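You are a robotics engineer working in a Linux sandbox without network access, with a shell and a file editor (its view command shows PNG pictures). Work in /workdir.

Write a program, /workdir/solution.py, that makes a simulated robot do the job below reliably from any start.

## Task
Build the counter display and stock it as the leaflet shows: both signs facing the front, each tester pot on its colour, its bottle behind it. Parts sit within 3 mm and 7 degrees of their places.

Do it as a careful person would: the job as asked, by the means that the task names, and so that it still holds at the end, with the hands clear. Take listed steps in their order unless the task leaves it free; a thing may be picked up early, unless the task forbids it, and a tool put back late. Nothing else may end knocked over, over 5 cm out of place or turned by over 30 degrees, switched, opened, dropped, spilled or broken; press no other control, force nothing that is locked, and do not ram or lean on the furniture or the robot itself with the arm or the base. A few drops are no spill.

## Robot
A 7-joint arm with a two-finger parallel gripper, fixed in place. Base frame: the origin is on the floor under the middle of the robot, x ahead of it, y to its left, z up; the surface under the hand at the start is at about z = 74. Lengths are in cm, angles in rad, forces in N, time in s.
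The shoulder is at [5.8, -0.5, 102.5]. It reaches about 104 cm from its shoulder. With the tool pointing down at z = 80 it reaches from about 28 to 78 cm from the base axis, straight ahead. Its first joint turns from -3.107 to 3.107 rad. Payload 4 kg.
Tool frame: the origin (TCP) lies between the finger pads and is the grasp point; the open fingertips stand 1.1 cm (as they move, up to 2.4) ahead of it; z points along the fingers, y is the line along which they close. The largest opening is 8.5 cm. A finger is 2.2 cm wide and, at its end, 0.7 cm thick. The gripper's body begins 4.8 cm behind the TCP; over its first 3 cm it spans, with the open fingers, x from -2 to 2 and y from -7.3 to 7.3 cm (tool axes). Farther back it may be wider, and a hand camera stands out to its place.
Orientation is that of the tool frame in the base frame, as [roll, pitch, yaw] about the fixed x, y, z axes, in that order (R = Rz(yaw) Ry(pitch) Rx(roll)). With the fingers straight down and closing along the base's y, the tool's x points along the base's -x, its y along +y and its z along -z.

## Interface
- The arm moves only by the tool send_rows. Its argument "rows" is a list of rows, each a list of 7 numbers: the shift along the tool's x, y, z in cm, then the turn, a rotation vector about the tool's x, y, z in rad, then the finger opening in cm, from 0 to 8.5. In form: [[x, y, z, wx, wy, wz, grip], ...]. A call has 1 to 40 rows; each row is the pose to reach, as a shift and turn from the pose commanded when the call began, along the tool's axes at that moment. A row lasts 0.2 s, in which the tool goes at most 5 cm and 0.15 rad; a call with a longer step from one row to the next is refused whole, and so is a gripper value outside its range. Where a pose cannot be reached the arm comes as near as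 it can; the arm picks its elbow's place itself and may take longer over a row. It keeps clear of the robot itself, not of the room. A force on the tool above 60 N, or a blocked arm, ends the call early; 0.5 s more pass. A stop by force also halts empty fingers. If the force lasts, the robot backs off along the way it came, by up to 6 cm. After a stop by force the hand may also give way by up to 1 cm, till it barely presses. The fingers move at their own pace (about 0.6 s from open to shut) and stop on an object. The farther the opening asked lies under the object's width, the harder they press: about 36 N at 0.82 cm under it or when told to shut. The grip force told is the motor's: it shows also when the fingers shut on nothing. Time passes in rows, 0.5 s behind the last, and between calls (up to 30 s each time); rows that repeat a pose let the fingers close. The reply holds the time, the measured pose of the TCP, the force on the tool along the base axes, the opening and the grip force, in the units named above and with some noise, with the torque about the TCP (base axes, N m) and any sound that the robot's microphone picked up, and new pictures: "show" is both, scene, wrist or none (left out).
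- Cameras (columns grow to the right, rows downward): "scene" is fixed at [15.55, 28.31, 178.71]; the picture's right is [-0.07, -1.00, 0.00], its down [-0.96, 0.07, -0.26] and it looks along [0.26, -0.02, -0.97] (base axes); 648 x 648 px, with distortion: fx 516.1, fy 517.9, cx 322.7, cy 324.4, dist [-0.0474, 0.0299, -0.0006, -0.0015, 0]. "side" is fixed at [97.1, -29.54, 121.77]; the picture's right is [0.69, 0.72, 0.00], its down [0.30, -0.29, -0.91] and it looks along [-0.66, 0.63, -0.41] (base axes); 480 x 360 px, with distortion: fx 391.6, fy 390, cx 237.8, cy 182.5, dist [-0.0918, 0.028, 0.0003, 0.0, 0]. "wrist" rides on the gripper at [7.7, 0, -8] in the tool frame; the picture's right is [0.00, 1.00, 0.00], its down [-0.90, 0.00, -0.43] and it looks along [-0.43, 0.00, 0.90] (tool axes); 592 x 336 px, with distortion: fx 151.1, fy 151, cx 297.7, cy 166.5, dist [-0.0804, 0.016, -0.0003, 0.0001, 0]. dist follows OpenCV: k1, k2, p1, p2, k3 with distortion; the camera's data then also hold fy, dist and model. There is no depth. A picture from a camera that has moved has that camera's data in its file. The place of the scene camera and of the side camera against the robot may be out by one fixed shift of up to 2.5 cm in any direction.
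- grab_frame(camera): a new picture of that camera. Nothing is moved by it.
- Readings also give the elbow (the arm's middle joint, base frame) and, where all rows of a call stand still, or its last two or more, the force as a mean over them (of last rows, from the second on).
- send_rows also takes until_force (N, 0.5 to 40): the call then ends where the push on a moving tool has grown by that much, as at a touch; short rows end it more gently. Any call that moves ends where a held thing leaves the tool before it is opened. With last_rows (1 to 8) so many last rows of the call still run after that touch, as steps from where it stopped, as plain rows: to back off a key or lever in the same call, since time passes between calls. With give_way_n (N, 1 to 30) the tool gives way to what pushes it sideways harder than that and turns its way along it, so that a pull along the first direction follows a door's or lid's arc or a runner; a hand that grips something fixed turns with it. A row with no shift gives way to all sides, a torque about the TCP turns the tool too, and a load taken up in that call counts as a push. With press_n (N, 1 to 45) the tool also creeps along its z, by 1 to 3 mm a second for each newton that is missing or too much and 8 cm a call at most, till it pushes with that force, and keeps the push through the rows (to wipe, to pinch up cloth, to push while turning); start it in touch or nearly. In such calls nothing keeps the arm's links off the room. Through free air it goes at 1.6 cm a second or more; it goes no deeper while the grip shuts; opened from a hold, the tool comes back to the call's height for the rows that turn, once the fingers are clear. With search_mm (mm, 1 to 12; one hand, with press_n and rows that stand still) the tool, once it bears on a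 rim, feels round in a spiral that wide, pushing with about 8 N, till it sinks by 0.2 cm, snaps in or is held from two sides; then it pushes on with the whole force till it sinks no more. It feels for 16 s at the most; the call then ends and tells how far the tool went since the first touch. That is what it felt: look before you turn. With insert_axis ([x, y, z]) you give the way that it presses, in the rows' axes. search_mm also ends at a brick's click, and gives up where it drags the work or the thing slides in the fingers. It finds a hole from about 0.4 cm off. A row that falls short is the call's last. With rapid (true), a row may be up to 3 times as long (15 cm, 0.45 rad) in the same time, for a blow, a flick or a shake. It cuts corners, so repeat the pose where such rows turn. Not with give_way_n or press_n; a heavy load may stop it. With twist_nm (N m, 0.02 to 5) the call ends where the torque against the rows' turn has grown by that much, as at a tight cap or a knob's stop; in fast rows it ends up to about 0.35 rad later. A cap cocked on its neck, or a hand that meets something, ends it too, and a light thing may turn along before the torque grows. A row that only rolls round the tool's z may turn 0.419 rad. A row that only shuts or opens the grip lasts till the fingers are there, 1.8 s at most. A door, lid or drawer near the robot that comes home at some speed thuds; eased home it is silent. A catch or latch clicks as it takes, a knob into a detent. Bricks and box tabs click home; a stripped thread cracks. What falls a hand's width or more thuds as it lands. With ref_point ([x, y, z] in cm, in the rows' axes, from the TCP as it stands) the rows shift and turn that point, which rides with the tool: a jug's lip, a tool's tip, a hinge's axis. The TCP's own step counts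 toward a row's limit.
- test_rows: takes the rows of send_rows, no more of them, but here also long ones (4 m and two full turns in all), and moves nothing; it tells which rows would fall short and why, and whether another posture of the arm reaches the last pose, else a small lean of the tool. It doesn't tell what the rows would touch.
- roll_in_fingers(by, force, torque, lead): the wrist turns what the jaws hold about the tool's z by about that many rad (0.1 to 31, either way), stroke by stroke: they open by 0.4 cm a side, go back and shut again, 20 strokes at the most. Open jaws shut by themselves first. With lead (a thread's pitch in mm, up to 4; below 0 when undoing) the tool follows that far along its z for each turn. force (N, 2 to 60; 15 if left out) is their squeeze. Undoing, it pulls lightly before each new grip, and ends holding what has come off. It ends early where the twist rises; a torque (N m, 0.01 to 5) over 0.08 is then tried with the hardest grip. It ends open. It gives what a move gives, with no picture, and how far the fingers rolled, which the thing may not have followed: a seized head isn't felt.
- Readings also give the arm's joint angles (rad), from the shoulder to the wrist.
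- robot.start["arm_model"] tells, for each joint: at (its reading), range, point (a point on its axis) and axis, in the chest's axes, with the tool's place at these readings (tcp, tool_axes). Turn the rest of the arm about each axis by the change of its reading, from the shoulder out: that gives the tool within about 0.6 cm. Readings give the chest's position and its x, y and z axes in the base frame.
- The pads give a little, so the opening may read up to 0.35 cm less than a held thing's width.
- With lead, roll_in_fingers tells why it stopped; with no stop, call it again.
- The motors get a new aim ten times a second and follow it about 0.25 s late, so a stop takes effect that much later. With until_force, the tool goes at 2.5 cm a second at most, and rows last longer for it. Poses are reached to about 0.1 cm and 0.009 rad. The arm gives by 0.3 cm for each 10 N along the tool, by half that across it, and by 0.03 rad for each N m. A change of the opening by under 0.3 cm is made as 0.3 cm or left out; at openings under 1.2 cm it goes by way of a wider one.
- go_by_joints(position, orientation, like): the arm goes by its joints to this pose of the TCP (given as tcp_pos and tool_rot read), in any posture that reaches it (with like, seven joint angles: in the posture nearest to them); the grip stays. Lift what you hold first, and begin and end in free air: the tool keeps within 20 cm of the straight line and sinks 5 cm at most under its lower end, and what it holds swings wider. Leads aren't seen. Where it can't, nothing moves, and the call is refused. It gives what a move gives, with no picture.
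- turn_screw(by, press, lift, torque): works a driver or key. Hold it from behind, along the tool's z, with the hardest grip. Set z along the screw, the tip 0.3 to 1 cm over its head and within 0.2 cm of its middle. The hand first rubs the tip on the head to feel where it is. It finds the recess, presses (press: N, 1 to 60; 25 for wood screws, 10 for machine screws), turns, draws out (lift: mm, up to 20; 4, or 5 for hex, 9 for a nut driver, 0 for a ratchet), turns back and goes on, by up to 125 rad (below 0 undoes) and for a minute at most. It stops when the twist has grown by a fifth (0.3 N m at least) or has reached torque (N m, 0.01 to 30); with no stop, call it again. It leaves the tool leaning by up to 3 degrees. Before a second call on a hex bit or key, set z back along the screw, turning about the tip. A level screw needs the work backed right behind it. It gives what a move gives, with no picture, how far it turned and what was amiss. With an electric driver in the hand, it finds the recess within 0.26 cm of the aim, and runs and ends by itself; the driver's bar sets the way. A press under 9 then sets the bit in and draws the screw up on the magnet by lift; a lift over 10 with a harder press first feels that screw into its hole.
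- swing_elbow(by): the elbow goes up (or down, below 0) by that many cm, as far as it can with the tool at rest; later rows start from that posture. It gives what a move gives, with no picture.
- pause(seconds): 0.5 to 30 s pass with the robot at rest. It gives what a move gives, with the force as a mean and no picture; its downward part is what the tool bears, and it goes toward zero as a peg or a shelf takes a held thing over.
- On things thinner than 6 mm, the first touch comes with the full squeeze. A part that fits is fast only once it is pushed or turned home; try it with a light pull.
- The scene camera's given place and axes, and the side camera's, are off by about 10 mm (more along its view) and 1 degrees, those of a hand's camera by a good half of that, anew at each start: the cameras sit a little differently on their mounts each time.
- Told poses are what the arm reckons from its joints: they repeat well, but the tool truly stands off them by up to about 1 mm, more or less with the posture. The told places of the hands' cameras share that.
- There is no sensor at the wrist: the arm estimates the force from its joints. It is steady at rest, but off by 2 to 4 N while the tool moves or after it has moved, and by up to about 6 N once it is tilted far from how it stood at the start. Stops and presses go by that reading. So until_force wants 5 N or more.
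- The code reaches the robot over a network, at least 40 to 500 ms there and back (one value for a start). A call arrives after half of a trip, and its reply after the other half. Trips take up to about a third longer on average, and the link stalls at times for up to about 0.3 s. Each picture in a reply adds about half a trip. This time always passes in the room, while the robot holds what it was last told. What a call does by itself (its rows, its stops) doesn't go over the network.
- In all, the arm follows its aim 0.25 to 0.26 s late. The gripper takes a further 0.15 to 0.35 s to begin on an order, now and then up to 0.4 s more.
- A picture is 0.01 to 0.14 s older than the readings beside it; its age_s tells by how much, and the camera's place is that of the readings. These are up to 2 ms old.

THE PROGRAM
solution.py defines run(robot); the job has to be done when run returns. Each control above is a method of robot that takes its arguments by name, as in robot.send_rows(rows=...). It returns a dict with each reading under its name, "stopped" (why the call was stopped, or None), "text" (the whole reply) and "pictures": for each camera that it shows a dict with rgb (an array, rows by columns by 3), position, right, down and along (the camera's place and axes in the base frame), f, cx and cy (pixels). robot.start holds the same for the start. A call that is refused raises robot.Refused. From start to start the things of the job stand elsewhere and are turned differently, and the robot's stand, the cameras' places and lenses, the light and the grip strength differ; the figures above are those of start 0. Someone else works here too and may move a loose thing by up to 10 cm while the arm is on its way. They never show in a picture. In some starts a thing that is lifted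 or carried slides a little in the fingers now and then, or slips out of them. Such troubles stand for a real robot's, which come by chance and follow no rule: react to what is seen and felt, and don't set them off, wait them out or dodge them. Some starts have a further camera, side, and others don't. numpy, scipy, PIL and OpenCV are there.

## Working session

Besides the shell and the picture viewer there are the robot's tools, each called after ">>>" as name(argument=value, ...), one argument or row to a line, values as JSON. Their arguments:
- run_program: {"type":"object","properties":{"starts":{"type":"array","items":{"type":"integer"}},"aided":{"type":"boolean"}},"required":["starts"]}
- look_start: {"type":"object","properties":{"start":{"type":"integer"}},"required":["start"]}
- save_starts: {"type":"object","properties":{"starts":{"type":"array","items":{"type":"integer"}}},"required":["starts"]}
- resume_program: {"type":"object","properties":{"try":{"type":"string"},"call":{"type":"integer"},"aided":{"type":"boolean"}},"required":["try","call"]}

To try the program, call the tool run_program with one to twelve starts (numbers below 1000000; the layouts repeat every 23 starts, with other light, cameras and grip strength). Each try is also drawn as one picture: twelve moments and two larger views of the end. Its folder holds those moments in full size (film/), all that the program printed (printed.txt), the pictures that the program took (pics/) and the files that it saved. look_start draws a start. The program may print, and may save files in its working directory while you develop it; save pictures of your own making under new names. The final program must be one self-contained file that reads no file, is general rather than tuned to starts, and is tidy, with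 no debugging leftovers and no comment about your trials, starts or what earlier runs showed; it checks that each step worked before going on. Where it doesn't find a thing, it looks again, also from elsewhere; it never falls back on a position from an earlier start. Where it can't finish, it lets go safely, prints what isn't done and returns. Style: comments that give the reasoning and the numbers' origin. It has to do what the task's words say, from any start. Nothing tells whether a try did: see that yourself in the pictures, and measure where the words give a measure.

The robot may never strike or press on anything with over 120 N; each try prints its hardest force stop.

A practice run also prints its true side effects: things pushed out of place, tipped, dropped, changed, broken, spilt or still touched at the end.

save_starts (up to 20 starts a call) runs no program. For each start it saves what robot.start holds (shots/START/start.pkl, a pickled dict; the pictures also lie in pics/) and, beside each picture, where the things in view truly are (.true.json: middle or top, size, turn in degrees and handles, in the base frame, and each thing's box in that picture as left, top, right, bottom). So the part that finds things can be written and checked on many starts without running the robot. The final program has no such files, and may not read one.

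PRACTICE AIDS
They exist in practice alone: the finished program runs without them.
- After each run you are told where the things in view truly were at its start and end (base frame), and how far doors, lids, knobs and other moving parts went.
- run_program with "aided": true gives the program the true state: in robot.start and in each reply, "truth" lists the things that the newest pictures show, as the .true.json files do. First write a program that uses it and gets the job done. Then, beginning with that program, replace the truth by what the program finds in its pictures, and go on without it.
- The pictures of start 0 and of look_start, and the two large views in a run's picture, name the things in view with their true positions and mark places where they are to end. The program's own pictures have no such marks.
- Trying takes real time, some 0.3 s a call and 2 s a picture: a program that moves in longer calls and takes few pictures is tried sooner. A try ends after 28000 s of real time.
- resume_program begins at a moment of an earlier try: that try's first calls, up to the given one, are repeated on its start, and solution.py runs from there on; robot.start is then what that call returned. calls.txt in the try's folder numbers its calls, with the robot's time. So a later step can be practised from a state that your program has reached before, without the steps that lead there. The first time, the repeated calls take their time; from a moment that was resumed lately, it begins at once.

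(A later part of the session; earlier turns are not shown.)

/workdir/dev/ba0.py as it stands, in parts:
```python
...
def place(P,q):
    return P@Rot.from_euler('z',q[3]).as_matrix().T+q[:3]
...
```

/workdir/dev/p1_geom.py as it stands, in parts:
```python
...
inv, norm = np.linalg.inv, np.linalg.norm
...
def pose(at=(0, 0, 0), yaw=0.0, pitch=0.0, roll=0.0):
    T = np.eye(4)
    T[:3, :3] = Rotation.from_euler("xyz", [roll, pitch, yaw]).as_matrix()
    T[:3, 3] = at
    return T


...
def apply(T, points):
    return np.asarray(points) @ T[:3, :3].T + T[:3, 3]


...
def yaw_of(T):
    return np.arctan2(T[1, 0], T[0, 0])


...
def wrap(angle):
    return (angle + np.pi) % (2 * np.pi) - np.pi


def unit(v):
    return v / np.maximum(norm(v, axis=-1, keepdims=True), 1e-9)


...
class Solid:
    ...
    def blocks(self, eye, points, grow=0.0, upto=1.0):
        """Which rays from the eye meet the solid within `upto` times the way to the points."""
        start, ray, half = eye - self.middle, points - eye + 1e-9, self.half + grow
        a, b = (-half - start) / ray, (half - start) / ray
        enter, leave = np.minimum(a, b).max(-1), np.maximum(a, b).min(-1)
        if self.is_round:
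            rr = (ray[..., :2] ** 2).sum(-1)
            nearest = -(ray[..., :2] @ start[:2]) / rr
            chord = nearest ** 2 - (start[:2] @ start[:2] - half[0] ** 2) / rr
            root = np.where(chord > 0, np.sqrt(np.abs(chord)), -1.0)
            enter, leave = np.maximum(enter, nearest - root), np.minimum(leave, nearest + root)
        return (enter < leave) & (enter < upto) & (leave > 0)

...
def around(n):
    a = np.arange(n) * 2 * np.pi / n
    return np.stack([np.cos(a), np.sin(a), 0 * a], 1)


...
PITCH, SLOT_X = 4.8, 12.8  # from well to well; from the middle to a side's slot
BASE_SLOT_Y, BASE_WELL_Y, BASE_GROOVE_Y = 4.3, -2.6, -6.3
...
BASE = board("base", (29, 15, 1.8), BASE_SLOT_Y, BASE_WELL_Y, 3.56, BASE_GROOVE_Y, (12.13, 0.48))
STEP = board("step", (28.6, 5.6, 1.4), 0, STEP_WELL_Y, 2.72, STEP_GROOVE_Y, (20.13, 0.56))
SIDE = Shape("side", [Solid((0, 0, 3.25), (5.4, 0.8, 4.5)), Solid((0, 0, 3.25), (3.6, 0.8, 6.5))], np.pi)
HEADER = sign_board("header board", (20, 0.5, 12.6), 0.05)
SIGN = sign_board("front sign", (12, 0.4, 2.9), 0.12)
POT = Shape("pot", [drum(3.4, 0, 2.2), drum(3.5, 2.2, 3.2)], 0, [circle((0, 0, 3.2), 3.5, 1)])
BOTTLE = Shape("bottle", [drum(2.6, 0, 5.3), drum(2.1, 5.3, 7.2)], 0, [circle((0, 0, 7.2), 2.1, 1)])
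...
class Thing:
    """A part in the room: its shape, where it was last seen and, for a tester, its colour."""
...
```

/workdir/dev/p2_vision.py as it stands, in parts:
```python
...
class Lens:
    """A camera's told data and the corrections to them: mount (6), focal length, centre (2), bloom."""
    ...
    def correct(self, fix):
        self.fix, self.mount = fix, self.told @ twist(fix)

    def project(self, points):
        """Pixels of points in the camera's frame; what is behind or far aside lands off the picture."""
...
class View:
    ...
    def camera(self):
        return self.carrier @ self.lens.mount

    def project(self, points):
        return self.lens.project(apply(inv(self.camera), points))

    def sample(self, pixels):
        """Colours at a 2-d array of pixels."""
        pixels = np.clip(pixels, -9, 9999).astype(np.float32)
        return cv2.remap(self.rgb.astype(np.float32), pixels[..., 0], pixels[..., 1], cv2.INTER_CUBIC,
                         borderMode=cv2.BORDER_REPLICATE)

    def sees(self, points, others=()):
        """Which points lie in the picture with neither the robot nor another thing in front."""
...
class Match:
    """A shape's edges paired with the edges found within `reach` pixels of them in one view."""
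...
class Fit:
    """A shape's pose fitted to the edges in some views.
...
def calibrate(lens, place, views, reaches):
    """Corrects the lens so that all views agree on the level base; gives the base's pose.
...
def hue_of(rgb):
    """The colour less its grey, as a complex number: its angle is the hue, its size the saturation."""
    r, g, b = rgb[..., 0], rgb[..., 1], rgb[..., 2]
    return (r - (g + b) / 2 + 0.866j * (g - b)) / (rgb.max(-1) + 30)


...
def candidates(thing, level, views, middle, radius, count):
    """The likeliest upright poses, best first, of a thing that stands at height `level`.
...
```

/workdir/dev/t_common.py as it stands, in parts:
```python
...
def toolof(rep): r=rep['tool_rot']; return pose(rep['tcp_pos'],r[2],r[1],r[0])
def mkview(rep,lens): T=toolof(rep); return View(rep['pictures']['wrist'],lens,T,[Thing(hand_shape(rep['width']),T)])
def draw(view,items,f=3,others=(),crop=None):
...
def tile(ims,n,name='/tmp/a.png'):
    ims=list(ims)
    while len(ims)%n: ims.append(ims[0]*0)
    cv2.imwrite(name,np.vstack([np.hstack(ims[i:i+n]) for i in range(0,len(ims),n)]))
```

```bash
cd /workdir && cat dev/p2_vision.py && cat dev/t_common.py dev/t_cal.py dev/lib0.py
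```

```text
# ---------------------------------------------------------------- seeing

class Lens:
    """A camera's told data and the corrections to them: mount (6), focal length, centre (2), bloom."""

    def __init__(self, picture, carrier):
        told = np.eye(4)
        told[:3] = np.stack([picture[k] for k in ("right", "down", "along", "position")], 1)
        self.told = inv(carrier) @ twist(untwist(told))
        self.focal = np.array([picture["f"], picture.get("fy", picture["f"])])
        self.centre = np.array([picture["cx"], picture["cy"]])
        self.dist = picture.get("dist", np.zeros(5))
        self.correct(np.zeros(10))

    def correct(self, fix):
        self.fix, self.mount = fix, self.told @ twist(fix)

    def project(self, points):
        """Pixels of points in the camera's frame; what is behind or far aside lands off the picture."""
        depth = np.maximum(points[..., 2], 1e-3)
        x, y = np.clip(points[..., 0] / depth, -3, 3), np.clip(points[..., 1] / depth, -3, 3)
        k1, k2, p1, p2, k3 = self.dist
        rr = x * x + y * y
        gain = 1 + rr * (k1 + rr * (k2 + rr * k3))
        bent = np.stack([x * gain + 2 * p1 * x * y + p2 * (rr + 2 * x * x),
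                         y * gain + p1 * (rr + 2 * y * y) + 2 * p2 * x * y], -1)
        return bent * self.focal * (1 + self.fix[6]) + self.centre + self.fix[7:9]


class View:
    """A picture with the pose of what carries its camera, and what stood in front of it."""

    def __init__(self, picture, lens, carrier, screens):
        self.rgb, self.lens, self.carrier, self.screens = picture["rgb"], lens, carrier, screens

    @property
    def camera(self):
        return self.carrier @ self.lens.mount

    def project(self, points):
        return self.lens.project(apply(inv(self.camera), points))

    def sample(self, pixels):
        """Colours at a 2-d array of pixels."""
        pixels = np.clip(pixels, -9, 9999).astype(np.float32)
        return cv2.remap(self.rgb.astype(np.float32), pixels[..., 0], pixels[..., 1], cv2.INTER_CUBIC,
                         borderMode=cv2.BORDER_REPLICATE)

    def sees(self, points, others=()):
        """Which points lie in the picture with neither the robot nor another thing in front."""
        pixels = self.project(points)
        free = ((pixels > 5) & (pixels < np.array(self.rgb.shape[1::-1]) - 6)).all(-1)
        for things, grow, upto in ((self.screens, 0.2, 1.0), (others, 0.06, 0.985)):
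            for thing in things:
                back = inv(thing.place)
                free &= ~thing.shape.blocks(apply(back, self.camera[:3, 3]), apply(back, points), grow, upto)
        return free


class Match:
    """A shape's edges paired with the edges found within `reach` pixels of them in one view."""

    def __init__(self, view, shape, place, reach, others=()):
        points, tangents, ways, signed = shape.edges(apply(inv(place), view.camera[:3, 3]))
        seen = view.sees(apply(place, points), others)
        self.view, self.points, self.expected = view, points[seen], int(seen.sum())
        self.found = self.normals = np.zeros((0, 2))
        self.fall = np.zeros(0)
        if not self.expected:
            return
        at, along, out = (view.project(apply(place, self.points + 0.02 * d))
                          for d in (0, tangents[seen], ways[seen]))
        along = unit(along - at)
        normals = along[:, ::-1] * [1, -1]
        normals *= np.sign(((out - at) * normals).sum(1))[:, None]
        steps = np.arange(-reach - 1.5, reach + 1.51, 0.25)
        lines = at[:, None] + steps[:, None] * normals[:, None]
        profile = np.mean([view.sample(lines + k * along[:, None]) for k in (-0.8, 0, 0.8)], axis=0)
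        slope = gaussian_filter1d(profile, 2, axis=1, order=1) * 4  # grey levels a pixel
        strength = norm(slope, axis=2)
        peak = (strength == maximum_filter(strength, (1, 3))) & (np.abs(steps) <= reach)
        peak &= ~(signed[seen, None] & (slope[..., 0] > 0))
        # Grain reaches about 4 levels a pixel. Among clear edges the nearest wins.
        merit = (peak & (strength > 6)) * np.minimum(strength, 25) * np.exp(-(steps / reach) ** 2)
        i = np.flatnonzero(merit.max(1) > 0)
        j = merit[i].argmax(1)
        a, b, c = (strength[i, j + k] for k in (-1, 0, 1))
        offset = steps[j] + 0.125 * (a - c) / np.minimum(a - 2 * b + c, -1e-6)
        self.points, self.normals = self.points[i], normals[i]
        self.found = at[i] + offset[:, None] * self.normals
        self.fall = -slope[i, j].sum(1) / b / np.sqrt(3)  # 1 where it gets darker outward

    def misses(self, place):
        """Pixels from each found edge to the model's. Bright faces bloom a little over dark ones."""
        gap = ((self.view.project(apply(place, self.points)) - self.found) * self.normals).sum(1)
        return gap + self.view.lens.fix[9] * self.fall


FLAT = np.array([2, 2, 0.05, 0.003, 0.003, 0.3])  # how far a thing that stands level may be off, cm and rad


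class Fit:
    """A shape's pose fitted to the edges in some views.

    `slack` is the doubt in the guess along and about the shape's own axes. `support` is the share
    of the edges due to be seen that were found in place; `doubt` is what is left of the slack.
    """

    def __init__(self, shape, guess, views, slack=FLAT, reaches=(5, 3, 2, 1.5), others=()):
        slack = np.array(slack, float) * [1, 1, 1, 1, 1, 1 if shape.period else 1e-6]
        v = np.zeros(6)
        for reach in reaches:
            matches = [Match(view, shape, guess @ twist(v), reach, others) for view in views]
            for scale in (reach / 2, reach / 4, reach / 5):
                miss, *moved = (np.concatenate([m.misses(place) for m in matches])
                                for place in [guess @ twist(v + d) for d in np.vstack([np.zeros(6), 1e-4 * np.eye(6)])])
                slopes = (np.array(moved) - miss) / 1e-4
                # Neighbouring points share their errors, so each counts as good to one pixel only.
                weighed = slopes / (1 + (miss / scale) ** 2)
                normal = weighed @ slopes.T + np.diag(slack ** -2)
                v = v - np.linalg.solve(normal, weighed @ miss + v / slack ** 2)
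        self.place, self.doubt = guess @ twist(v), np.sqrt(np.diag(inv(normal)))
        self.count = int(sum((np.abs(m.misses(self.place)) < 0.7).sum() for m in matches))
        self.support = self.count / max(sum(m.expected for m in matches), 20)


def calibrate(lens, place, views, reaches):
    """Corrects the lens so that all views agree on the level base; gives the base's pose.

    Views with the hand turned and leaning tell the mount's errors from the base's place.
    """
    slack = np.array([1, 1, 1.5, 0.015, 0.015, 0.015, 0.004, 1.5, 1.5, 0.3, 9, 9, 1, 0.3])
    x = np.r_[lens.fix, np.zeros(4)]

    def settle(x):
        lens.correct(x[:10].copy())
        return place @ pose(x[10:13], x[13])

    def misses(x, matches):
        base = settle(x)
        return np.concatenate([m.misses(base) for m in matches] + [x / slack])

    for reach in reaches:
        base = settle(x)
        matches = [Match(view, BASE, base, reach) for view in views]
        x = least_squares(misses, x, args=(matches,), loss="cauchy", f_scale=reach / 4, x_scale=slack,
                          max_nfev=8).x
    return settle(x)


def hue_of(rgb):
    """The colour less its grey, as a complex number: its angle is the hue, its size the saturation."""
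    r, g, b = rgb[..., 0], rgb[..., 1], rgb[..., 2]
    return (r - (g + b) / 2 + 0.866j * (g - b)) / (rgb.max(-1) + 30)


def likeness(thing, rgb):
    """A value that is higher on the thing's top than around it; 1 is a clear contrast."""
    if thing.hue is not None:
        turned = hue_of(rgb) * np.exp(-1j * thing.hue)
        return np.maximum(turned.real - 1.5 * np.abs(turned.imag), 0) / 0.04
    if thing.shape.holes:
        return (2.5 * rgb[..., 0] - 1.5 * rgb[..., 2]) / 25  # wood: bright, and more red than blue
    return rgb.min(-1) / 15  # white


def candidates(thing, level, views, middle, radius, count):
    """The likeliest upright poses, best first, of a thing that stands at height `level`.

    The views are laid onto the plane of its top, where they agree on that top only; the top's
    outline is then compared with every place and turn.
    """
    shape, cell = thing.shape, 0.3 if thing.shape.holes else 0.2
    blur = 1.3 if shape.holes else 0.9

    def outline(picture):
        return cv2.GaussianBlur(picture, (0, 0), blur) - cv2.GaussianBlur(picture, (0, 0), 3 * blur)

    def plane(extent, z):
        line = np.arange(-int(extent / cell), int(extent / cell) + 1) * cell
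        return np.stack([*np.meshgrid(line, line), np.full((len(line),) * 2, z)], -1)

    ground = plane(radius + shape.half[0], level + shape.height) + [middle[0], middle[1], 0]
    total, weight = 0, 0.5
    for view in views:
        free = cv2.resize(view.sees(ground[::4, ::4]).astype(np.float32), ground.shape[:2])
        total = total + free * np.tanh(outline(likeness(thing, view.sample(view.project(ground)))))
        weight = weight + free
    evidence = (total / weight).astype(np.float32)
    stencil = plane(np.hypot(*shape.top.half[:2]) + 1.5, shape.height - 0.01)
    inside = shape.top.distance(stencil * [1, 1, 0] + shape.top.middle)
    for hole in shape.holes:
        inside = np.maximum(inside, -hole.distance(stencil))
    stencil = outline(np.clip(0.5 - inside / cell, 0, 1).astype(np.float32))
    stencil /= np.abs(stencil).sum()
    # Between two turns the ends move by 2 cells. A board's holes tell its front, a plate's top does not.
    span = shape.period if shape.holes else min(shape.period, np.pi)
    yaws = np.arange(0, span + 1e-3, 2 * cell / shape.top.half[0])
    best, best_yaw = np.full(evidence.shape, -1, np.float32), np.zeros(evidence.shape)
    for yaw in yaws:
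        turn = cv2.getRotationMatrix2D((len(stencil) // 2,) * 2, -np.degrees(yaw), 1)
        score = cv2.filter2D(evidence, -1, cv2.warpAffine(stencil, turn, stencil.shape), borderType=0)
        best_yaw[score > best] = yaw
        best = np.maximum(best, score)
    peaks = np.argwhere((best == maximum_filter(best, int(2.4 / cell))) & (best > 0.05))
    peaks = sorted(map(tuple, peaks), key=lambda k: -best[k])[:count]
    return [(pose((*ground[k][:2], level), best_yaw[k]), best[k]) for k in peaks]
import pickle,glob,sys,time
exec(open('/workdir/dev/p1_geom.py').read()+open('/workdir/dev/p2_vision.py').read())
np.set_printoptions(precision=3,suppress=True,linewidth=200)
def toolof(rep): r=rep['tool_rot']; return pose(rep['tcp_pos'],r[2],r[1],r[0])
def mkview(rep,lens): T=toolof(rep); return View(rep['pictures']['wrist'],lens,T,[Thing(hand_shape(rep['width']),T)])
def draw(view,items,f=3,others=(),crop=None):
    im=cv2.resize(view.rgb[...,::-1],None,fx=f,fy=f,interpolation=cv2.INTER_CUBIC); allp=[]
    for shape,T in items:
        P=apply(T,shape.edges(apply(inv(T),view.camera[:3,3]))[0])
        if not len(P): continue
        s=view.sees(P,others); U=view.project(P); allp.append(U)
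        for u,o in zip(U,s): cv2.circle(im,tuple(np.round((np.clip(u,-50,2000)+.5)*f-.5).astype(int)),1,(0,0,255) if o else (255,128,0),-1)
    if crop:
        U=np.vstack(allp); c=(U.min(0)+U.max(0))/2*f; im=cv2.getRectSubPix(im,crop,(float(c[0]),float(c[1])))
    return im
def tile(ims,n,name='/tmp/a.png'):
    ims=list(ims)
    while len(ims)%n: ims.append(ims[0]*0)
    cv2.imwrite(name,np.vstack([np.hstack(ims[i:i+n]) for i in range(0,len(ims),n)]))
from t_common import *
out={}
for f in sorted(glob.glob('../runs/005_*/survey.pkl')):
    L=pickle.load(open(f,'rb')); tr=L[0]['truth0']; b=[t for t in tr if t['name']=='display base'][0]
    lens=Lens(L[0]['rep']['pictures']['wrist'],toolof(L[0]['rep'])); V=[mkview(l['rep'],lens) for l in L]
    t0=time.time(); c=candidates(Thing(BASE),74,[V[1]],V[1].camera[:3,3],40,3); t1=time.time()
    fits=[Fit(BASE,T,[V[1]],[2,2,2,.02,.02,.1]) for T,s in c]
    F=max(fits,key=lambda f:f.support)
    T=pose(F.place[:3,3],yaw_of(F.place))
    for k in range(2,8): T=calibrate(lens,T,V[1:k+1],(8,4,2) if k<5 else (3,1.5))
    print(f[8:19],[round(float(s),2) for _,s in c],[round(f.support,2) for f in fits],'err',T[:3,3]+[0,0,.9]-b['centre'],round(np.degrees(wrap(yaw_of(T)-np.radians(b['yaw']))),1),'%.1f %.1f'%(t1-t0,time.time()-t1))
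    print('    ',lens.fix,lens.mount[:3,3])
    ff=[Fit(BASE,T,[v],reaches=(2,1.5)) for v in V[1:]]
    print('    ',np.array([norm((f.place-T)[:2,3]) for f in ff]),np.round([f.support for f in ff],2))
    out[f]=(lens.fix,T)
pickle.dump(out,open('cal.pkl','wb'))
import numpy as np, pickle, time
from scipy.spatial.transform import Rotation as Rot
SH = np.array([5.8, -0.5, 102.5])
def wrap(a): return (a + np.pi) % (2*np.pi) - np.pi
def toolR(head, lean=0.0, roll=0.0):
    """tool x (camera side) toward head; lean>0 tips the wrist toward the camera side"""
    return (Rot.from_euler('z', head) * Rot.from_euler('y', lean) * Rot.from_euler('x', np.pi+roll)).as_matrix()
class Arm:
    def __init__(s, robot):
        s.r = robot; s.take(robot.start); s.grip = 8.5; s.log=[]
    def take(s, rep):
        s.rep = rep
        s.p = np.array(rep['tcp_pos'], float); s.R = Rot.from_euler('xyz', rep['tool_rot']).as_matrix()
        s.q = np.array(rep['joint angles'])
        return rep
    def hlr(s):
        return Rot.from_matrix(s.R @ Rot.from_euler('x', np.pi).as_matrix()).as_euler('ZYX')
    def go(s, p, head, lean=0., roll=0., grip=None, step=3.0, turn=0.13, show=None, hold=1, **kw):
        p = np.array(p, float)
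        if grip is not None: s.grip = grip
        for _ in range(4):
            h0, l0, r0 = s.hlr()
            f0 = np.arctan2(s.p[1], s.p[0]-6); f1 = np.arctan2(p[1], p[0]-6)
            rel0 = s.q[6] + wrap(h0 - f0 - s.q[6]); rel1 = wrap(head - f1)
            dh = (f1 + rel1) - (f0 + rel0)
            n = int(max(1, np.ceil(np.linalg.norm(p - s.p)/step), np.ceil(np.linalg.norm([dh, lean-l0, roll-r0])/turn)))
            rows = []
            for i in range(1, min(n, 38)+1):
                t = i/n
                Ri = toolR(h0+dh*t, l0+(lean-l0)*t, r0+(roll-r0)*t)
                rows.append([*(s.R.T @ ((p - s.p)*t)), *Rot.from_matrix(s.R.T @ Ri).as_rotvec(), s.grip])
            last = n <= 38
            if np.linalg.norm([dh]) > 3.0 and n > 2:
                k = int(len(rows)*min(1, 2.8/abs(dh)*n/len(rows))); rows = rows[:k]; last = False
            rows += [rows[-1]]*hold if last else []
            a = dict(kw)
            if show and last: a['show'] = show
            rep = s.take(s.r.send_rows(rows=[[float(v) for v in r] for r in rows], **a))
            if last or rep['stopped']: break
        print('go', np.round(p,2), round(head,2), 'got', np.round(s.p - p, 2), np.round(Rot.from_matrix(s.R @ toolR(head, lean, roll).T).as_rotvec(),3), 'q', s.q, 'F', rep['ft_force'], 'w', rep['width'], rep['stopped'], 't', rep['clock'])
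        return rep
    def snap(s, tag, cam='wrist'):
        rep = s.r.grab_frame(camera=cam)
        s.log.append(dict(tag=tag, cam=cam, pic=rep['pictures'][cam], p=s.p.copy(), R=s.R.copy(), w=s.rep['width'], truth=rep.get('truth')))
        return rep
    def save(s, name):
        pickle.dump(s.log, open(name, 'wb'))
```

```bash
cd /workdir/dev && sed -i 's/return (enter < leave) & (enter < upto) & (leave > 0)/return (0 < enter) \& (enter < leave) \& (enter < upto)/' p1_geom.py && grep -n "0 < enter" p1_geom.py && time python3 t_cal.py
```

```text
85:        return (0 < enter) & (enter < leave) & (enter < upto)
005_start1/ [0.34, 0.22, 0.21] [0.96, 0.62, 0.46] err [-0.059  0.069 -0.045] -0.2 0.6 0.5
     [ 0.09   0.087 -0.331 -0.001  0.004 -0.002 -0.001 -0.624 -1.356  0.192] [ 7.704  0.21  -8.276]
     [0.02  0.019 0.017 0.006 0.006 0.026 0.022 0.102 0.038 0.158] [0.97 1.   0.98 0.98 0.98 0.96 0.97 0.9  0.95 0.92]
005_start14 [0.32, 0.2, 0.2] [0.93, 0.49, 0.45] err [-0.027 -0.022 -0.001] -0.4 0.6 0.6
     [-0.274  0.286  1.131 -0.007  0.001  0.002  0.003 -0.865 -0.665  0.176] [ 6.904 -0.179 -7.053]
     [0.009 0.007 0.014 0.012 0.022 0.014 0.007 0.123 0.026 0.012] [0.93 0.99 0.99 0.99 0.99 0.98 0.98 0.95 0.93 0.89]
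005_start16 [0.38, 0.24, 0.22] [0.95, 0.46, 0.56] err [ 0.035  0.049 -0.068] 0.3 0.6 0.6
     [ 0.405 -0.009  1.326  0.013  0.    -0.001  0.    -1.049 -0.869  0.149] [ 6.949  0.451 -6.699]
     [0.015 0.026 0.026 0.014 0.017 0.01  0.008 0.057 0.032 0.028] [0.96 0.98 1.   0.99 0.99 0.99 0.99 0.97 0.96 0.96]
005_start2/ [0.35, 0.24, 0.2] [0.96, 0.31, 0.47] err [ 0.006 -0.09  -0.053] 0.1 0.6 0.6
     [-0.6    0.003 -0.532  0.017  0.015 -0.007  0.001 -0.34  -0.753  0.11 ] [ 7.885 -0.69  -8.431]
     [0.024 0.016 0.008 0.007 0.015 0.006 0.012 0.084 0.035 0.041] [0.97 0.99 1.   0.99 0.98 0.99 1.   0.94 0.97 0.94]
005_start21 [0.34, 0.21, 0.21] [0.93, 0.45, 0.46] err [ 0.044  0.03  -0.021] -0.5 0.6 0.5
     [ 0.181 -0.095  0.892 -0.002 -0.003  0.008  0.004 -0.475 -0.959  0.17 ] [ 7.491  0.057 -7.104]
     [0.02  0.035 0.015 0.009 0.019 0.02  0.012 0.103 0.043 0.165] [0.95 0.96 1.   0.99 0.98 1.   1.   0.92 0.96 0.93]
005_start3/ [0.37, 0.22, 0.22] [0.92, 0.46, 0.44] err [ 0.074 -0.041 -0.025] -0.4 0.6 0.6
     [-0.095 -0.442  0.71   0.005  0.009 -0.01   0.003 -0.579 -0.901  0.227] [ 7.684 -0.    -7.119]
     [0.019 0.013 0.004 0.001 0.004 0.003 0.011 0.012 0.037 0.05 ] [0.95 0.99 1.   0.98 0.98 1.   1.   0.94 0.93 0.94]
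005_start4/ [0.41, 0.24, 0.21] [0.97, 0.56, 0.46] err [-0.023  0.053 -0.03 ] 0.5 0.6 0.6
     [-0.224 -0.141  0.072 -0.004 -0.009  0.009  0.003 -0.625 -0.881  0.001] [ 7.782 -0.385 -7.789]
     [0.003 0.014 0.005 0.029 0.015 0.036 0.036 0.027 0.022 0.082] [0.97 1.   1.   0.98 0.99 0.95 0.98 0.98 0.99 0.95]
005_start5/ [0.35, 0.22, 0.2] [0.89, 0.38, 0.44] err [ 0.051 -0.029 -0.033] -0.2 0.6 0.6
     [ 0.023  0.198 -0.51  -0.001 -0.007 -0.006  0.005 -1.01  -0.77   0.119] [ 7.88   0.063 -8.506]
     [0.015 0.027 0.013 0.026 0.03  0.023 0.027 0.044 0.034 0.152] [0.89 0.91 0.99 0.99 1.   0.97 0.93 0.92 0.87 0.88]
005_start8/ [0.36, 0.23, 0.2] [0.9, 0.46, 0.41] err [-0.006 -0.063 -0.054] 0.4 0.7 0.6
     [ 0.14  -0.718 -0.614 -0.008 -0.004 -0.006  0.004 -0.347 -0.535  0.26 ] [ 8.742  0.141 -8.187]
     [0.021 0.022 0.011 0.005 0.012 0.004 0.008 0.151 0.018 0.17 ] [0.91 0.93 0.98 0.99 0.97 0.96 0.96 0.89 0.93 0.91]
005_start9/ [0.29, 0.24, 0.19] [0.97, 0.58, 0.46] err [ 0.056  0.593 -2.467] 2.1 0.6 0.7
     [ 0.215 -1.815  1.732  0.015  0.031 -0.043  0.01   3.589 -5.879  0.008] [ 8.456  0.211 -5.629]
     [0.013 0.067 0.014 0.212 0.118 0.06  0.035 0.061 0.139 0.397] [0.96 0.96 0.94 0.21 0.89 0.12 0.12 0.38 0.98 0.42]
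real	0m13.772s
user	0m19.227s
sys	0m0.144s
```

```bash
cd /workdir/dev && cat > /tmp/t1.py <<'E'
from t_common import *
f='../runs/005_start9/survey.pkl'
L=pickle.load(open(f,'rb')); tr=L[0]['truth0']; b=[t for t in tr if t['name']=='display base'][0]
lens=Lens(L[0]['rep']['pictures']['wrist'],toolof(L[0]['rep'])); V=[mkview(l['rep'],lens) for l in L]
T=pose(np.array(b['centre'])-[0,0,.9],np.radians(b['yaw']))
tile([draw(v,[(BASE,T)],1.0) for v in V[0:9]],3)
E
PYTHONPATH=. python3 /tmp/t1.py
```

```text
Traceback (most recent call last):
  File "/tmp/t1.py", line 1, in <module>
    from t_common import *
  File "/workdir/dev/t_common.py", line 2, in <module>
    exec(open('/workdir/dev/p1_geom.py').read()+open('/workdir/dev/p2_vision.py').read())
    ~~~~^^^^^^^^^^^^^^^^^^^^^^^^^^^^^^^^^^^^^^^^^^^^^^^^^^^^^^^^^^^^^^^^^^^^^^^^^^^^^^^^^
  File "<string>", line 3, in <module>
ModuleNotFoundError: No module named 'cv2'
```

View /tmp/a.png

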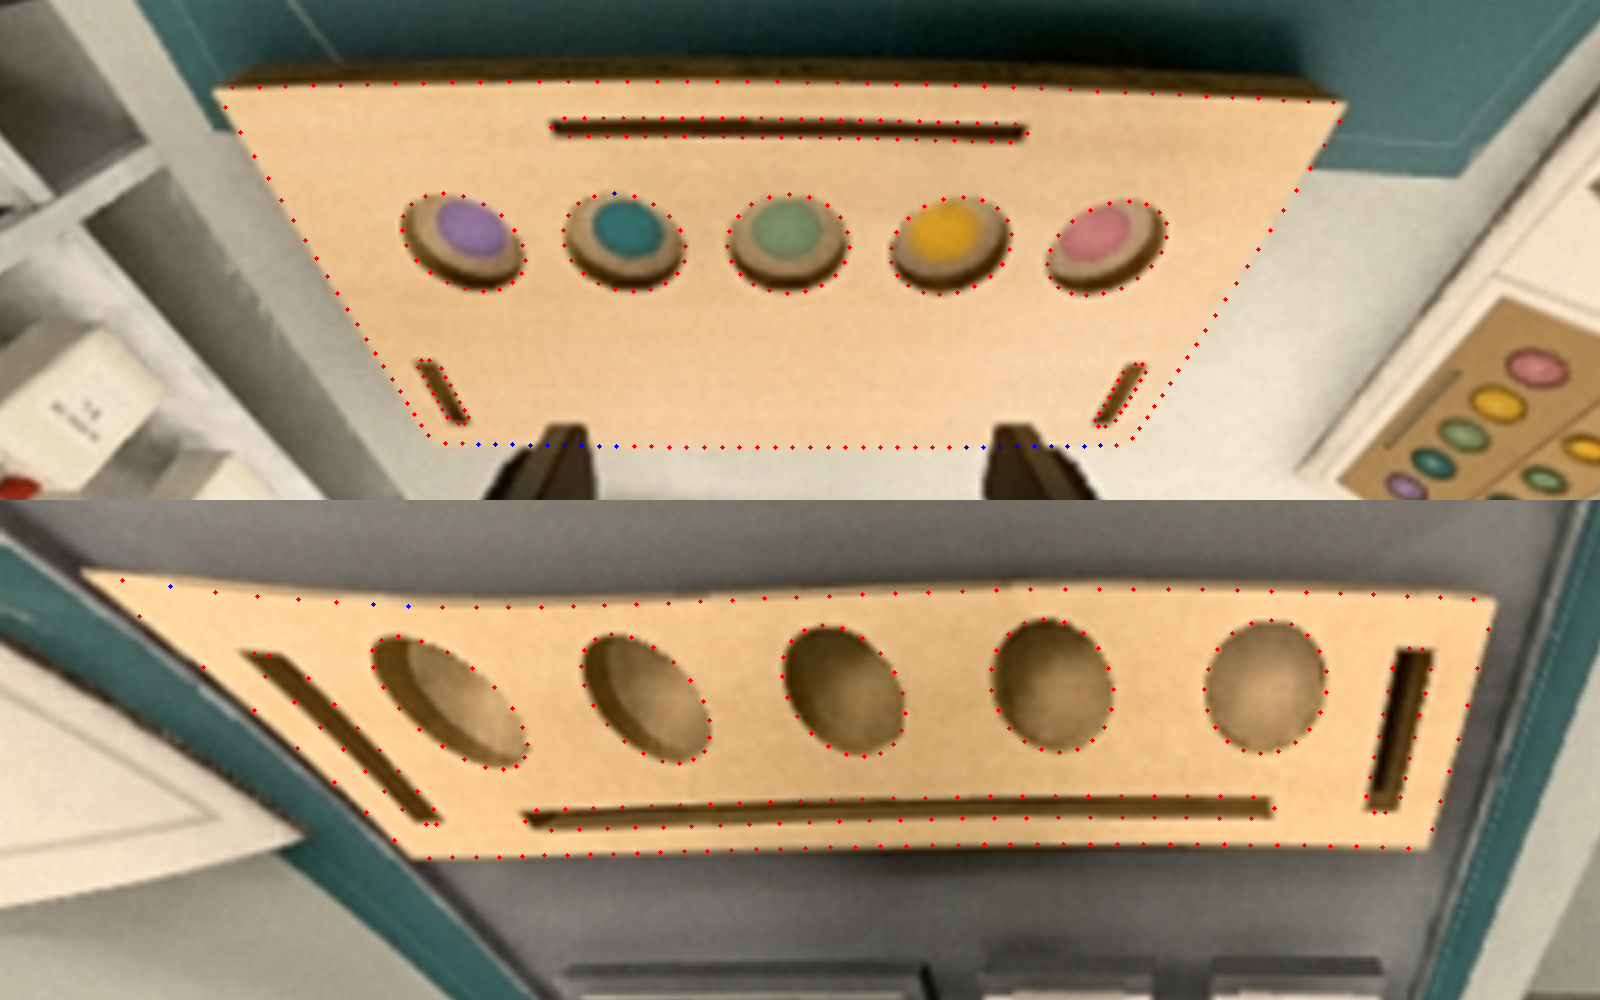

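```bash
cd /workdir/dev && echo "PYTHONPATH=$PYTHONPATH"; python3 - < /tmp/t1.py
```

```text
(no output)
```

View /tmp/a.png

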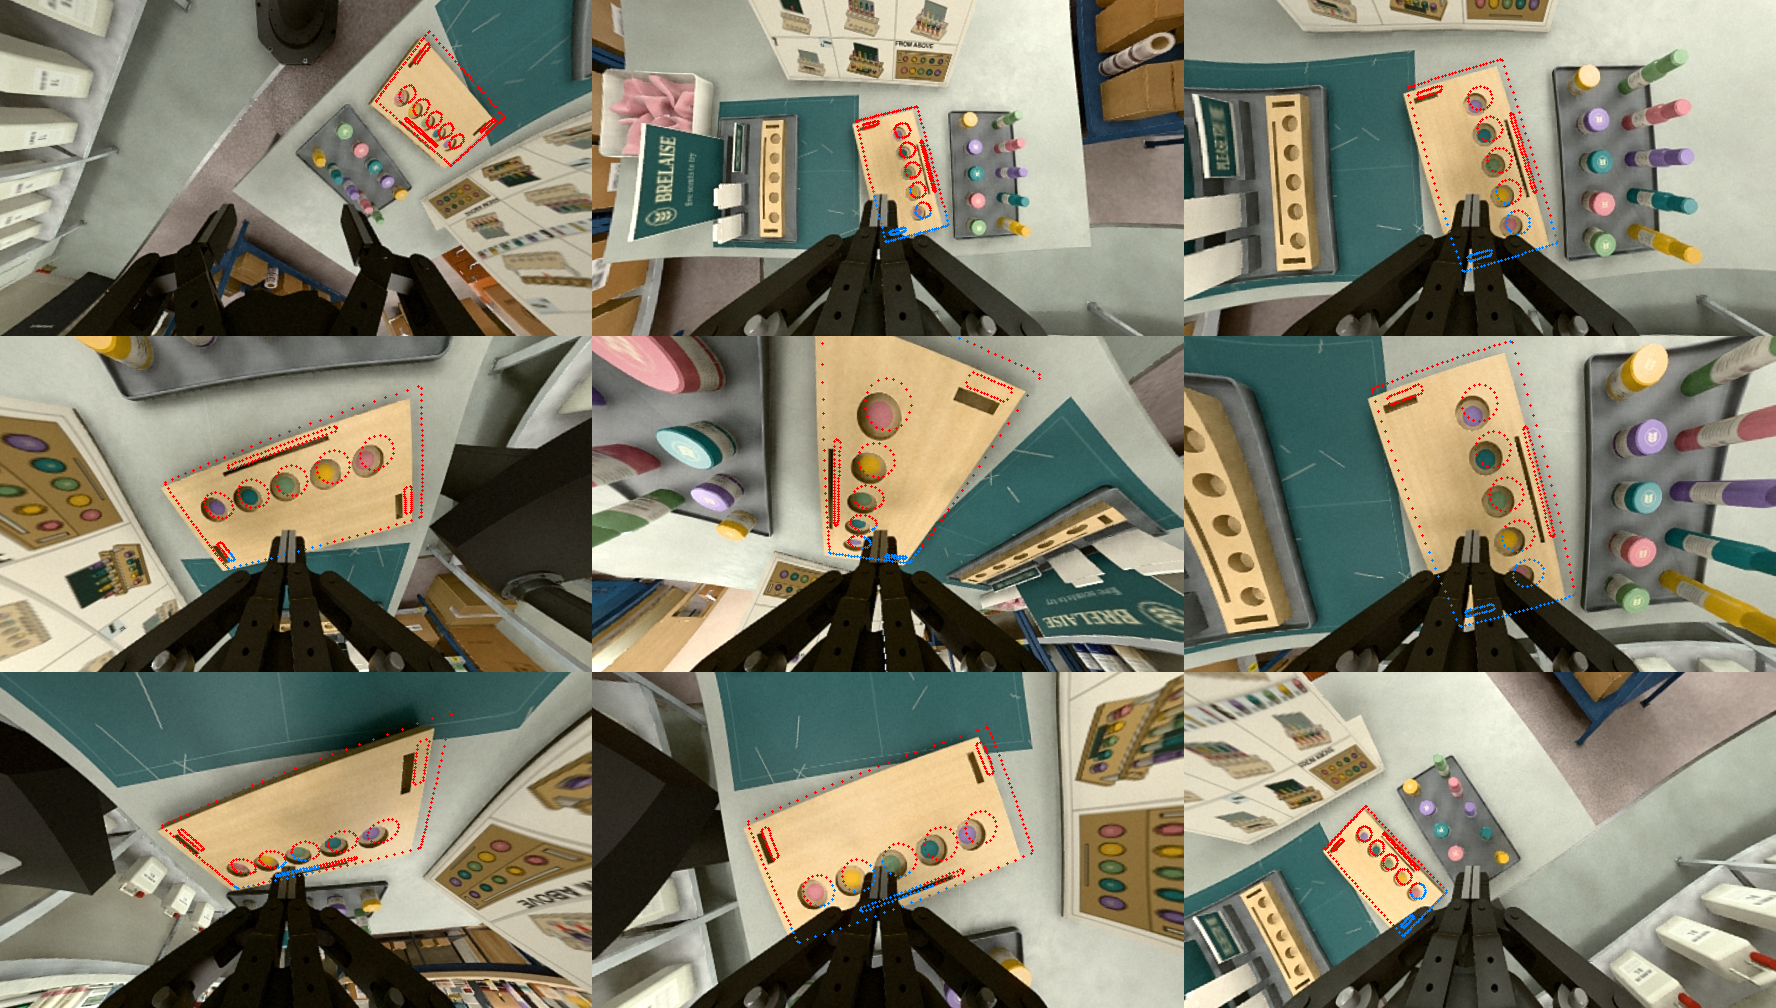

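```bash
cd /workdir/dev && python3 - <<'E'
s=open('p2_vision.py').read()
a=s.index('def calibrate('); b=s.index('def hue_of')
s=s[:a]+'''def calibrate(lens, sightings):
    """Corrects the lens so that all views agree on the level base; gives the base's pose.

    A sighting is a view with the base's pose as that view alone shows it. Views with the hand turned
    and leaning tell the mount's errors from the base's place.
    """
    slack = np.array([1, 1, 1.5, 0.015, 0.015, 0.015, 0.004, 1.5, 1.5, 0.3, 9, 9, 3, 0.3])
    matches = [Match(view, BASE, seen, 2) for view, seen in sightings]
    guess = pose(sightings[0][1][:3, 3], yaw_of(sightings[0][1]))
    x = np.r_[lens.fix, np.zeros(4)]

    def settle(x):
        lens.correct(x[:10].copy())
        return guess @ pose(x[10:13], x[13])

    def misses(x):
        base = settle(x)
        return np.concatenate([m.misses(base) for m in matches] + [x / slack])

    for scale in (3, 0.5):
        x = least_squares(misses, x, loss="cauchy", f_scale=scale, x_scale=slack, max_nfev=12).x
        matches = [Match(view, BASE, settle(x), 1.5) for view, _ in sightings]
    return settle(x)


'''+s[b:]
open('p2_vision.py','w').write(s)
E
cat > t_cal.py <<'E'
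from t_common import *
out={}
for f in sorted(glob.glob('../runs/005_*/survey.pkl')):
    L=pickle.load(open(f,'rb')); tr=L[0]['truth0']; b=[t for t in tr if t['name']=='display base'][0]
    lens=Lens(L[0]['rep']['pictures']['wrist'],toolof(L[0]['rep'])); V=[mkview(l['rep'],lens) for l in L]
    t0=time.time(); S=[]; mid,rad=V[1].camera[:3,3],40
    for v in V[1:8]:
        c=candidates(Thing(BASE),74,[v],mid,rad,3)
        fits=[Fit(BASE,T,[v],[2,2,2,.03,.03,.1],(14,9,5,3,2,1.5)) for T,s in c]
        F=max(fits,key=lambda f:f.support); S.append((v,F.place)); mid,rad=F.place[:3,3],6
        print(round(F.support,2),end=' ')
    t1=time.time()
    T=calibrate(lens,S)
    print(f[8:19],'err',T[:3,3]+[0,0,.9]-b['centre'],round(np.degrees(wrap(yaw_of(T)-np.radians(b['yaw']))),1),'%.1f %.1f'%(t1-t0,time.time()-t1))
    ff=[Fit(BASE,T,[v],reaches=(2,1.5)) for v in V[1:]]
    print('    ',lens.fix,np.round([f.support for f in ff],2))
    out[f]=(lens.fix,T)
pickle.dump(out,open('cal.pkl','wb'))
E
python3 t_cal.py
```

```text
0.96 1.0 0.96 0.97 0.96 0.95 0.96 005_start1/ err [-0.059  0.069 -0.045] -0.2 2.7 0.1
     [ 0.093  0.088 -0.329 -0.001  0.004 -0.001 -0.001 -0.605 -1.34   0.193] [0.97 1.   0.98 0.98 0.98 0.96 0.97 0.9  0.95 0.92]
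0.93 0.99 0.99 0.99 0.99 0.98 0.95 005_start14 err [-0.027 -0.022  0.   ] -0.4 2.7 0.1
     [-0.273  0.287  1.13  -0.007  0.001  0.002  0.003 -0.853 -0.658  0.175] [0.93 0.99 0.99 0.99 0.99 0.98 0.98 0.95 0.93 0.89]
0.95 0.97 1.0 0.97 0.97 0.98 1.0 005_start16 err [ 0.035  0.049 -0.067] 0.3 2.7 0.2
     [ 0.406 -0.008  1.326  0.013  0.    -0.001 -0.    -1.031 -0.872  0.15 ] [0.96 0.99 1.   0.99 0.99 0.99 0.99 0.97 0.96 0.96]
0.96 0.99 1.0 0.98 0.98 1.0 0.99 005_start2/ err [ 0.006 -0.09  -0.053] 0.0 2.8 0.2
     [-0.601  0.002 -0.533  0.017  0.015 -0.007  0.001 -0.358 -0.739  0.109] [0.97 0.99 1.   0.99 0.98 0.99 1.   0.94 0.97 0.94]
0.93 0.95 1.0 0.99 0.98 1.0 1.0 005_start21 err [ 0.044  0.03  -0.021] -0.5 3.0 0.2
     [ 0.181 -0.095  0.892 -0.002 -0.003  0.008  0.004 -0.481 -0.956  0.171] [0.95 0.96 1.   0.99 0.98 1.   1.   0.92 0.96 0.93]
0.92 0.98 1.0 0.98 0.98 0.96 1.0 005_start3/ err [ 0.075 -0.042 -0.024] -0.4 3.0 0.2
     [-0.097 -0.441  0.71   0.005  0.009 -0.01   0.003 -0.596 -0.886  0.225] [0.95 0.99 1.   0.98 0.98 1.   1.   0.94 0.93 0.94]
0.97 1.0 1.0 0.99 0.99 0.95 0.99 005_start4/ err [-0.024  0.054 -0.034] 0.5 3.0 0.2
     [-0.222 -0.142  0.077 -0.004 -0.009  0.009  0.003 -0.604 -0.885  0.   ] [0.97 1.   1.   0.98 0.99 0.96 0.98 0.98 0.99 0.95]
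0.89 0.9 0.98 0.99 0.99 0.95 0.93 005_start5/ err [ 0.051 -0.028 -0.033] -0.2 3.0 0.2
     [ 0.022  0.198 -0.511 -0.001 -0.006 -0.006  0.006 -0.995 -0.761  0.12 ] [0.89 0.91 0.99 0.99 1.   0.97 0.93 0.92 0.87 0.88]
0.9 0.89 1.0 0.94 0.93 0.9 0.95 005_start8/ err [-0.005 -0.063 -0.054] 0.4 2.8 0.2
     [ 0.14  -0.72  -0.614 -0.008 -0.004 -0.006  0.004 -0.357 -0.556  0.258] [0.91 0.93 0.98 0.99 0.97 0.96 0.96 0.9  0.93 0.91]
0.98 1.0 0.99 0.99 1.0 0.99 1.0 005_start9/ err [-0.03  -0.039  0.018] -0.4 2.9 0.2
     [ 0.656 -0.709 -0.521  0.004  0.008 -0.002  0.    -0.482 -0.842  0.028] [0.98 1.   0.99 0.99 0.99 0.99 1.   0.95 0.98 0.96]
```

```bash
cd /workdir/dev && cat > t_det.py <<'E'
from t_common import *
cal=pickle.load(open('cal.pkl','rb'))
NAMES={'display step':(STEP,74.4),'display side':(SIDE,74.6),'header board':(HEADER,74.6),'front sign':(SIGN,74.6),'tester pot':(POT,74.4),'tester bottle':(BOTTLE,74.4)}
def truepose(t,shape):
    return pose(np.array(t['centre'])-[0,0,shape.height/2],np.radians(t['yaw']+(90 if shape is SIDE else 0)))
def load(f):
    L=pickle.load(open(f,'rb')); tr=L[0]['truth0']
    seen={}
    lens=Lens(L[0]['rep']['pictures']['wrist'],toolof(L[0]['rep'])); lens.correct(cal[f][0]); V=[mkview(l['rep'],lens) for l in L]
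    return V,cal[f][1],tr
def dots(V,B):
    out=[]
    for i in range(-2,3):
        P=apply(B,np.vstack([around(8)*.4+[i*PITCH,BASE_WELL_Y,1.0]])); c=[]
        for v in V:
            d=unit(v.camera[:3,3]-P[0])
            if d[2]>.75 and v.sees(P).all(): c.append(v.sample(v.project(P)[None])[0])
        out.append(np.median(np.vstack(c),0))
    return np.array(out)
if __name__=='__main__':
  for f in sorted(cal):
    V,B,tr=load(f); H=[V[k] for k in (1,8,9,10)]
    D=dots(V[1:8],B); print(f[8:19],np.degrees(np.angle(hue_of(D))).round(),np.abs(hue_of(D)))
    for name,(shape,lev) in NAMES.items():
        TT=[truepose(t,shape) for t in tr if t['name']==name]
        hues=np.angle(hue_of(D)) if shape.period==0 else [None]
        line='  %-8s n=%d'%(shape.name[:8],len(TT)); t0=time.time()
        for h in hues:
            c=candidates(Thing(shape,hue=h),lev,H,B[:3,3],45,12)
            ok=[(i,round(float(s),2)) for i,(T,s) in enumerate(c) if any(norm((T-X)[:2,3])<1.0 for X in TT)]
            bad=[round(float(s),2) for i,(T,s) in enumerate(c) if not any(norm((T-X)[:2,3])<1.0 for X in TT)][:1]
            line+=' %s/%s'%(ok[:2],bad)
        print(line,'%.1fs'%(time.time()-t0))
E
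python3 t_det.py
```

```text
005_start1/ [ -0.  41.  84. 178. -73.] [0.343 0.689 0.211 0.423 0.194]
  step     n=1 [(0, 0.6)]/[0.38] 0.9s
  side     n=2 [(0, 0.48), (1, 0.44)]/[0.4] 0.3s
  header b n=1 [(0, 0.57)]/[0.33] 1.5s
  front si n=1 [(0, 0.58)]/[0.31] 0.7s
  pot      n=5 [(0, 0.38)]/[0.27] [(1, 0.25)]/[0.32] [(0, 0.33)]/[0.18] [(0, 0.52)]/[0.25] [(0, 0.29)]/[0.13] 0.9s
  bottle   n=5 [(0, 0.34)]/[0.24] [(0, 0.38)]/[0.29] [(0, 0.23)]/[0.21] [(0, 0.42)]/[0.35] [(0, 0.29)]/[0.26] 0.9s
005_start14 [  1.  44.  97. 177. -85.] [0.308 0.662 0.214 0.438 0.179]
  step     n=1 [(0, 0.57)]/[0.36] 0.9s
  side     n=2 [(0, 0.48), (1, 0.44)]/[0.39] 0.3s
  header b n=1 [(0, 0.59)]/[0.32] 1.6s
  front si n=1 [(0, 0.56)]/[0.39] 0.7s
  pot      n=5 [(0, 0.41)]/[0.23] [(2, 0.24)]/[0.33] [(0, 0.26)]/[0.16] [(0, 0.54)]/[0.3] [(0, 0.29)]/[0.13] 0.9s
  bottle   n=5 [(0, 0.41)]/[0.25] [(0, 0.33)]/[0.32] [(0, 0.28)]/[0.2] [(0, 0.48)]/[0.41] [(0, 0.3)]/[0.25] 0.9s
005_start16 [  -6.   44.  104. -176.  -93.] [0.301 0.653 0.215 0.481 0.214]
  step     n=1 [(0, 0.62)]/[0.39] 0.9s
  side     n=2 [(0, 0.54), (1, 0.54)]/[0.45] 0.3s
  header b n=1 [(0, 0.58)]/[0.33] 1.5s
  front si n=1 [(0, 0.66)]/[0.34] 0.7s
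  pot      n=5 [(0, 0.43)]/[0.24] [(1, 0.36)]/[0.39] [(0, 0.25)]/[0.15] [(0, 0.52)]/[0.26] [(0, 0.26)]/[0.18] 0.9s
  bottle   n=5 [(0, 0.37)]/[0.19] [(0, 0.45)]/[0.36] []/[0.16] [(0, 0.48)]/[0.35] [(0, 0.31)]/[0.2] 1.0s
005_start2/ [  3.  39.  71. 172. -54.] [0.382 0.671 0.246 0.324 0.19 ]
  step     n=1 [(0, 0.55)]/[0.34] 0.9s
  side     n=2 [(2, 0.51), (4, 0.48)]/[0.54] 0.3s
  header b n=1 [(0, 0.47)]/[0.33] 1.6s
  front si n=1 [(0, 0.63)]/[0.37] 0.7s
  pot      n=5 [(0, 0.36)]/[0.26] []/[0.37] [(0, 0.35)]/[0.18] [(0, 0.52)]/[0.19] [(0, 0.31)]/[0.13] 1.0s
  bottle   n=5 [(0, 0.38)]/[0.21] []/[0.37] [(0, 0.27)]/[0.19] [(0, 0.39)]/[0.34] [(0, 0.3)]/[0.2] 0.9s
005_start21 [  0.  42.  88. 178. -79.] [0.332 0.661 0.211 0.411 0.18 ]
  step     n=1 [(0, 0.49)]/[0.32] 0.9s
  side     n=2 [(0, 0.48), (6, 0.4)]/[0.47] 0.3s
  header b n=1 [(0, 0.56)]/[0.32] 1.5s
  front si n=1 [(0, 0.59)]/[0.42] 0.7s
  pot      n=5 [(0, 0.36)]/[0.27] [(1, 0.27)]/[0.39] [(0, 0.26)]/[0.2] [(0, 0.55)]/[0.26] [(0, 0.4)]/[0.14] 0.9s
  bottle   n=5 [(0, 0.38)]/[0.27] []/[0.33] [(0, 0.28)]/[0.2] [(0, 0.39)]/[0.33] [(0, 0.28)]/[0.24] 0.9s
005_start3/ [ -12.   46.  128. -174. -106.] [0.251 0.605 0.165 0.499 0.236]
  step     n=1 [(0, 0.56)]/[0.35] 0.9s
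  side     n=2 [(0, 0.5), (1, 0.43)]/[0.39] 0.3s
  header b n=1 [(0, 0.59)]/[0.27] 1.6s
  front si n=1 [(0, 0.62)]/[0.43] 0.7s
  pot      n=5 [(0, 0.41)]/[0.19] [(1, 0.3)]/[0.34] [(0, 0.3)]/[0.1] [(0, 0.45)]/[0.23] [(0, 0.24)]/[0.19] 0.9s
  bottle   n=5 [(0, 0.25)]/[0.18] [(0, 0.4)]/[0.27] [(0, 0.16)]/[0.1] [(0, 0.39)]/[0.29] [(0, 0.31)]/[0.22] 0.9s
005_start4/ [ -15.   45.  124. -172. -105.] [0.257 0.634 0.181 0.523 0.253]
  step     n=1 [(0, 0.58)]/[0.38] 0.9s
  side     n=2 [(2, 0.54), (5, 0.45)]/[0.57] 0.3s
  header b n=1 [(0, 0.61)]/[0.33] 1.5s
  front si n=1 [(0, 0.63)]/[0.4] 0.6s
  pot      n=5 [(0, 0.46)]/[0.22] [(0, 0.46)]/[0.43] [(0, 0.29)]/[0.13] [(0, 0.59)]/[0.37] [(0, 0.4)]/[0.28] 0.9s
  bottle   n=5 [(0, 0.4)]/[0.3] [(0, 0.5)]/[0.34] []/[0.22] [(0, 0.48)]/[0.38] [(0, 0.4)]/[0.25] 0.9s
005_start5/ [  -2.   41.   95. -179.  -78.] [0.309 0.625 0.179 0.387 0.187]
  step     n=1 [(0, 0.49)]/[0.3] 0.8s
  side     n=2 [(0, 0.48), (1, 0.45)]/[0.45] 0.3s
  header b n=1 [(0, 0.56)]/[0.29] 1.5s
  front si n=1 [(0, 0.6)]/[0.37] 0.7s
  pot      n=5 [(0, 0.34)]/[0.3] [(1, 0.25)]/[0.42] [(0, 0.28)]/[0.18] [(0, 0.55)]/[0.32] [(0, 0.26)]/[0.2] 0.9s
  bottle   n=5 [(0, 0.34)]/[0.23] []/[0.33] [(0, 0.26)]/[0.19] [(0, 0.46)]/[0.34] [(0, 0.26)]/[0.2] 0.9s
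005_start8/ [  -3.   40.   85. -178.  -75.] [0.313 0.638 0.177 0.409 0.189]
  step     n=1 [(0, 0.51)]/[0.33] 0.8s
  side     n=2 [(0, 0.49)]/[0.41] 0.3s
  header b n=1 [(0, 0.48)]/[0.38] 1.5s
  front si n=1 [(0, 0.51)]/[0.33] 0.6s
  pot      n=5 [(0, 0.34)]/[0.22] [(1, 0.28)]/[0.33] [(0, 0.18)]/[0.12] [(0, 0.56)]/[0.2] [(0, 0.25)]/[0.15] 0.9s
  bottle   n=5 [(0, 0.37)]/[0.24] [(1, 0.34)]/[0.36] [(0, 0.22)]/[0.14] [(0, 0.48)]/[0.35] [(0, 0.28)]/[0.17] 0.9s
005_start9/ [  0.  45.  97. 177. -87.] [0.323 0.696 0.228 0.476 0.184]
  step     n=1 [(0, 0.63)]/[0.4] 0.8s
  side     n=2 [(2, 0.51), (5, 0.45)]/[0.59] 0.3s
  header b n=1 [(0, 0.58)]/[0.33] 1.5s
  front si n=1 [(0, 0.63)]/[0.4] 0.6s
  pot      n=5 [(0, 0.46)]/[0.23] [(1, 0.28)]/[0.36] [(0, 0.29)]/[0.21] [(0, 0.62)]/[0.23] [(0, 0.37)]/[0.14] 0.9s
  bottle   n=5 [(0, 0.41)]/[0.31] [(0, 0.43)]/[0.33] [(2, 0.19)]/[0.23] [(0, 0.51)]/[0.35] [(0, 0.31)]/[0.24] 1.0s
```

```bash
cd /workdir/dev && cat > /tmp/t1.py <<'E'
from t_det import *
ims=[]
for f in sorted(cal):
    V,B,tr=load(f)
    P=np.mean([t['centre'] for t in tr if t['name'].startswith('tester')],0)
    v=V[8]; u=v.project(P)
    im=cv2.getRectSubPix(v.rgb[...,::-1].copy(),(130,130),(float(u[0]),float(u[1])))
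    ims.append(cv2.resize(im,None,fx=3,fy=3,interpolation=cv2.INTER_CUBIC))
tile(ims,5)
E
python3 - < /tmp/t1.py
```

```text
(no output)
```

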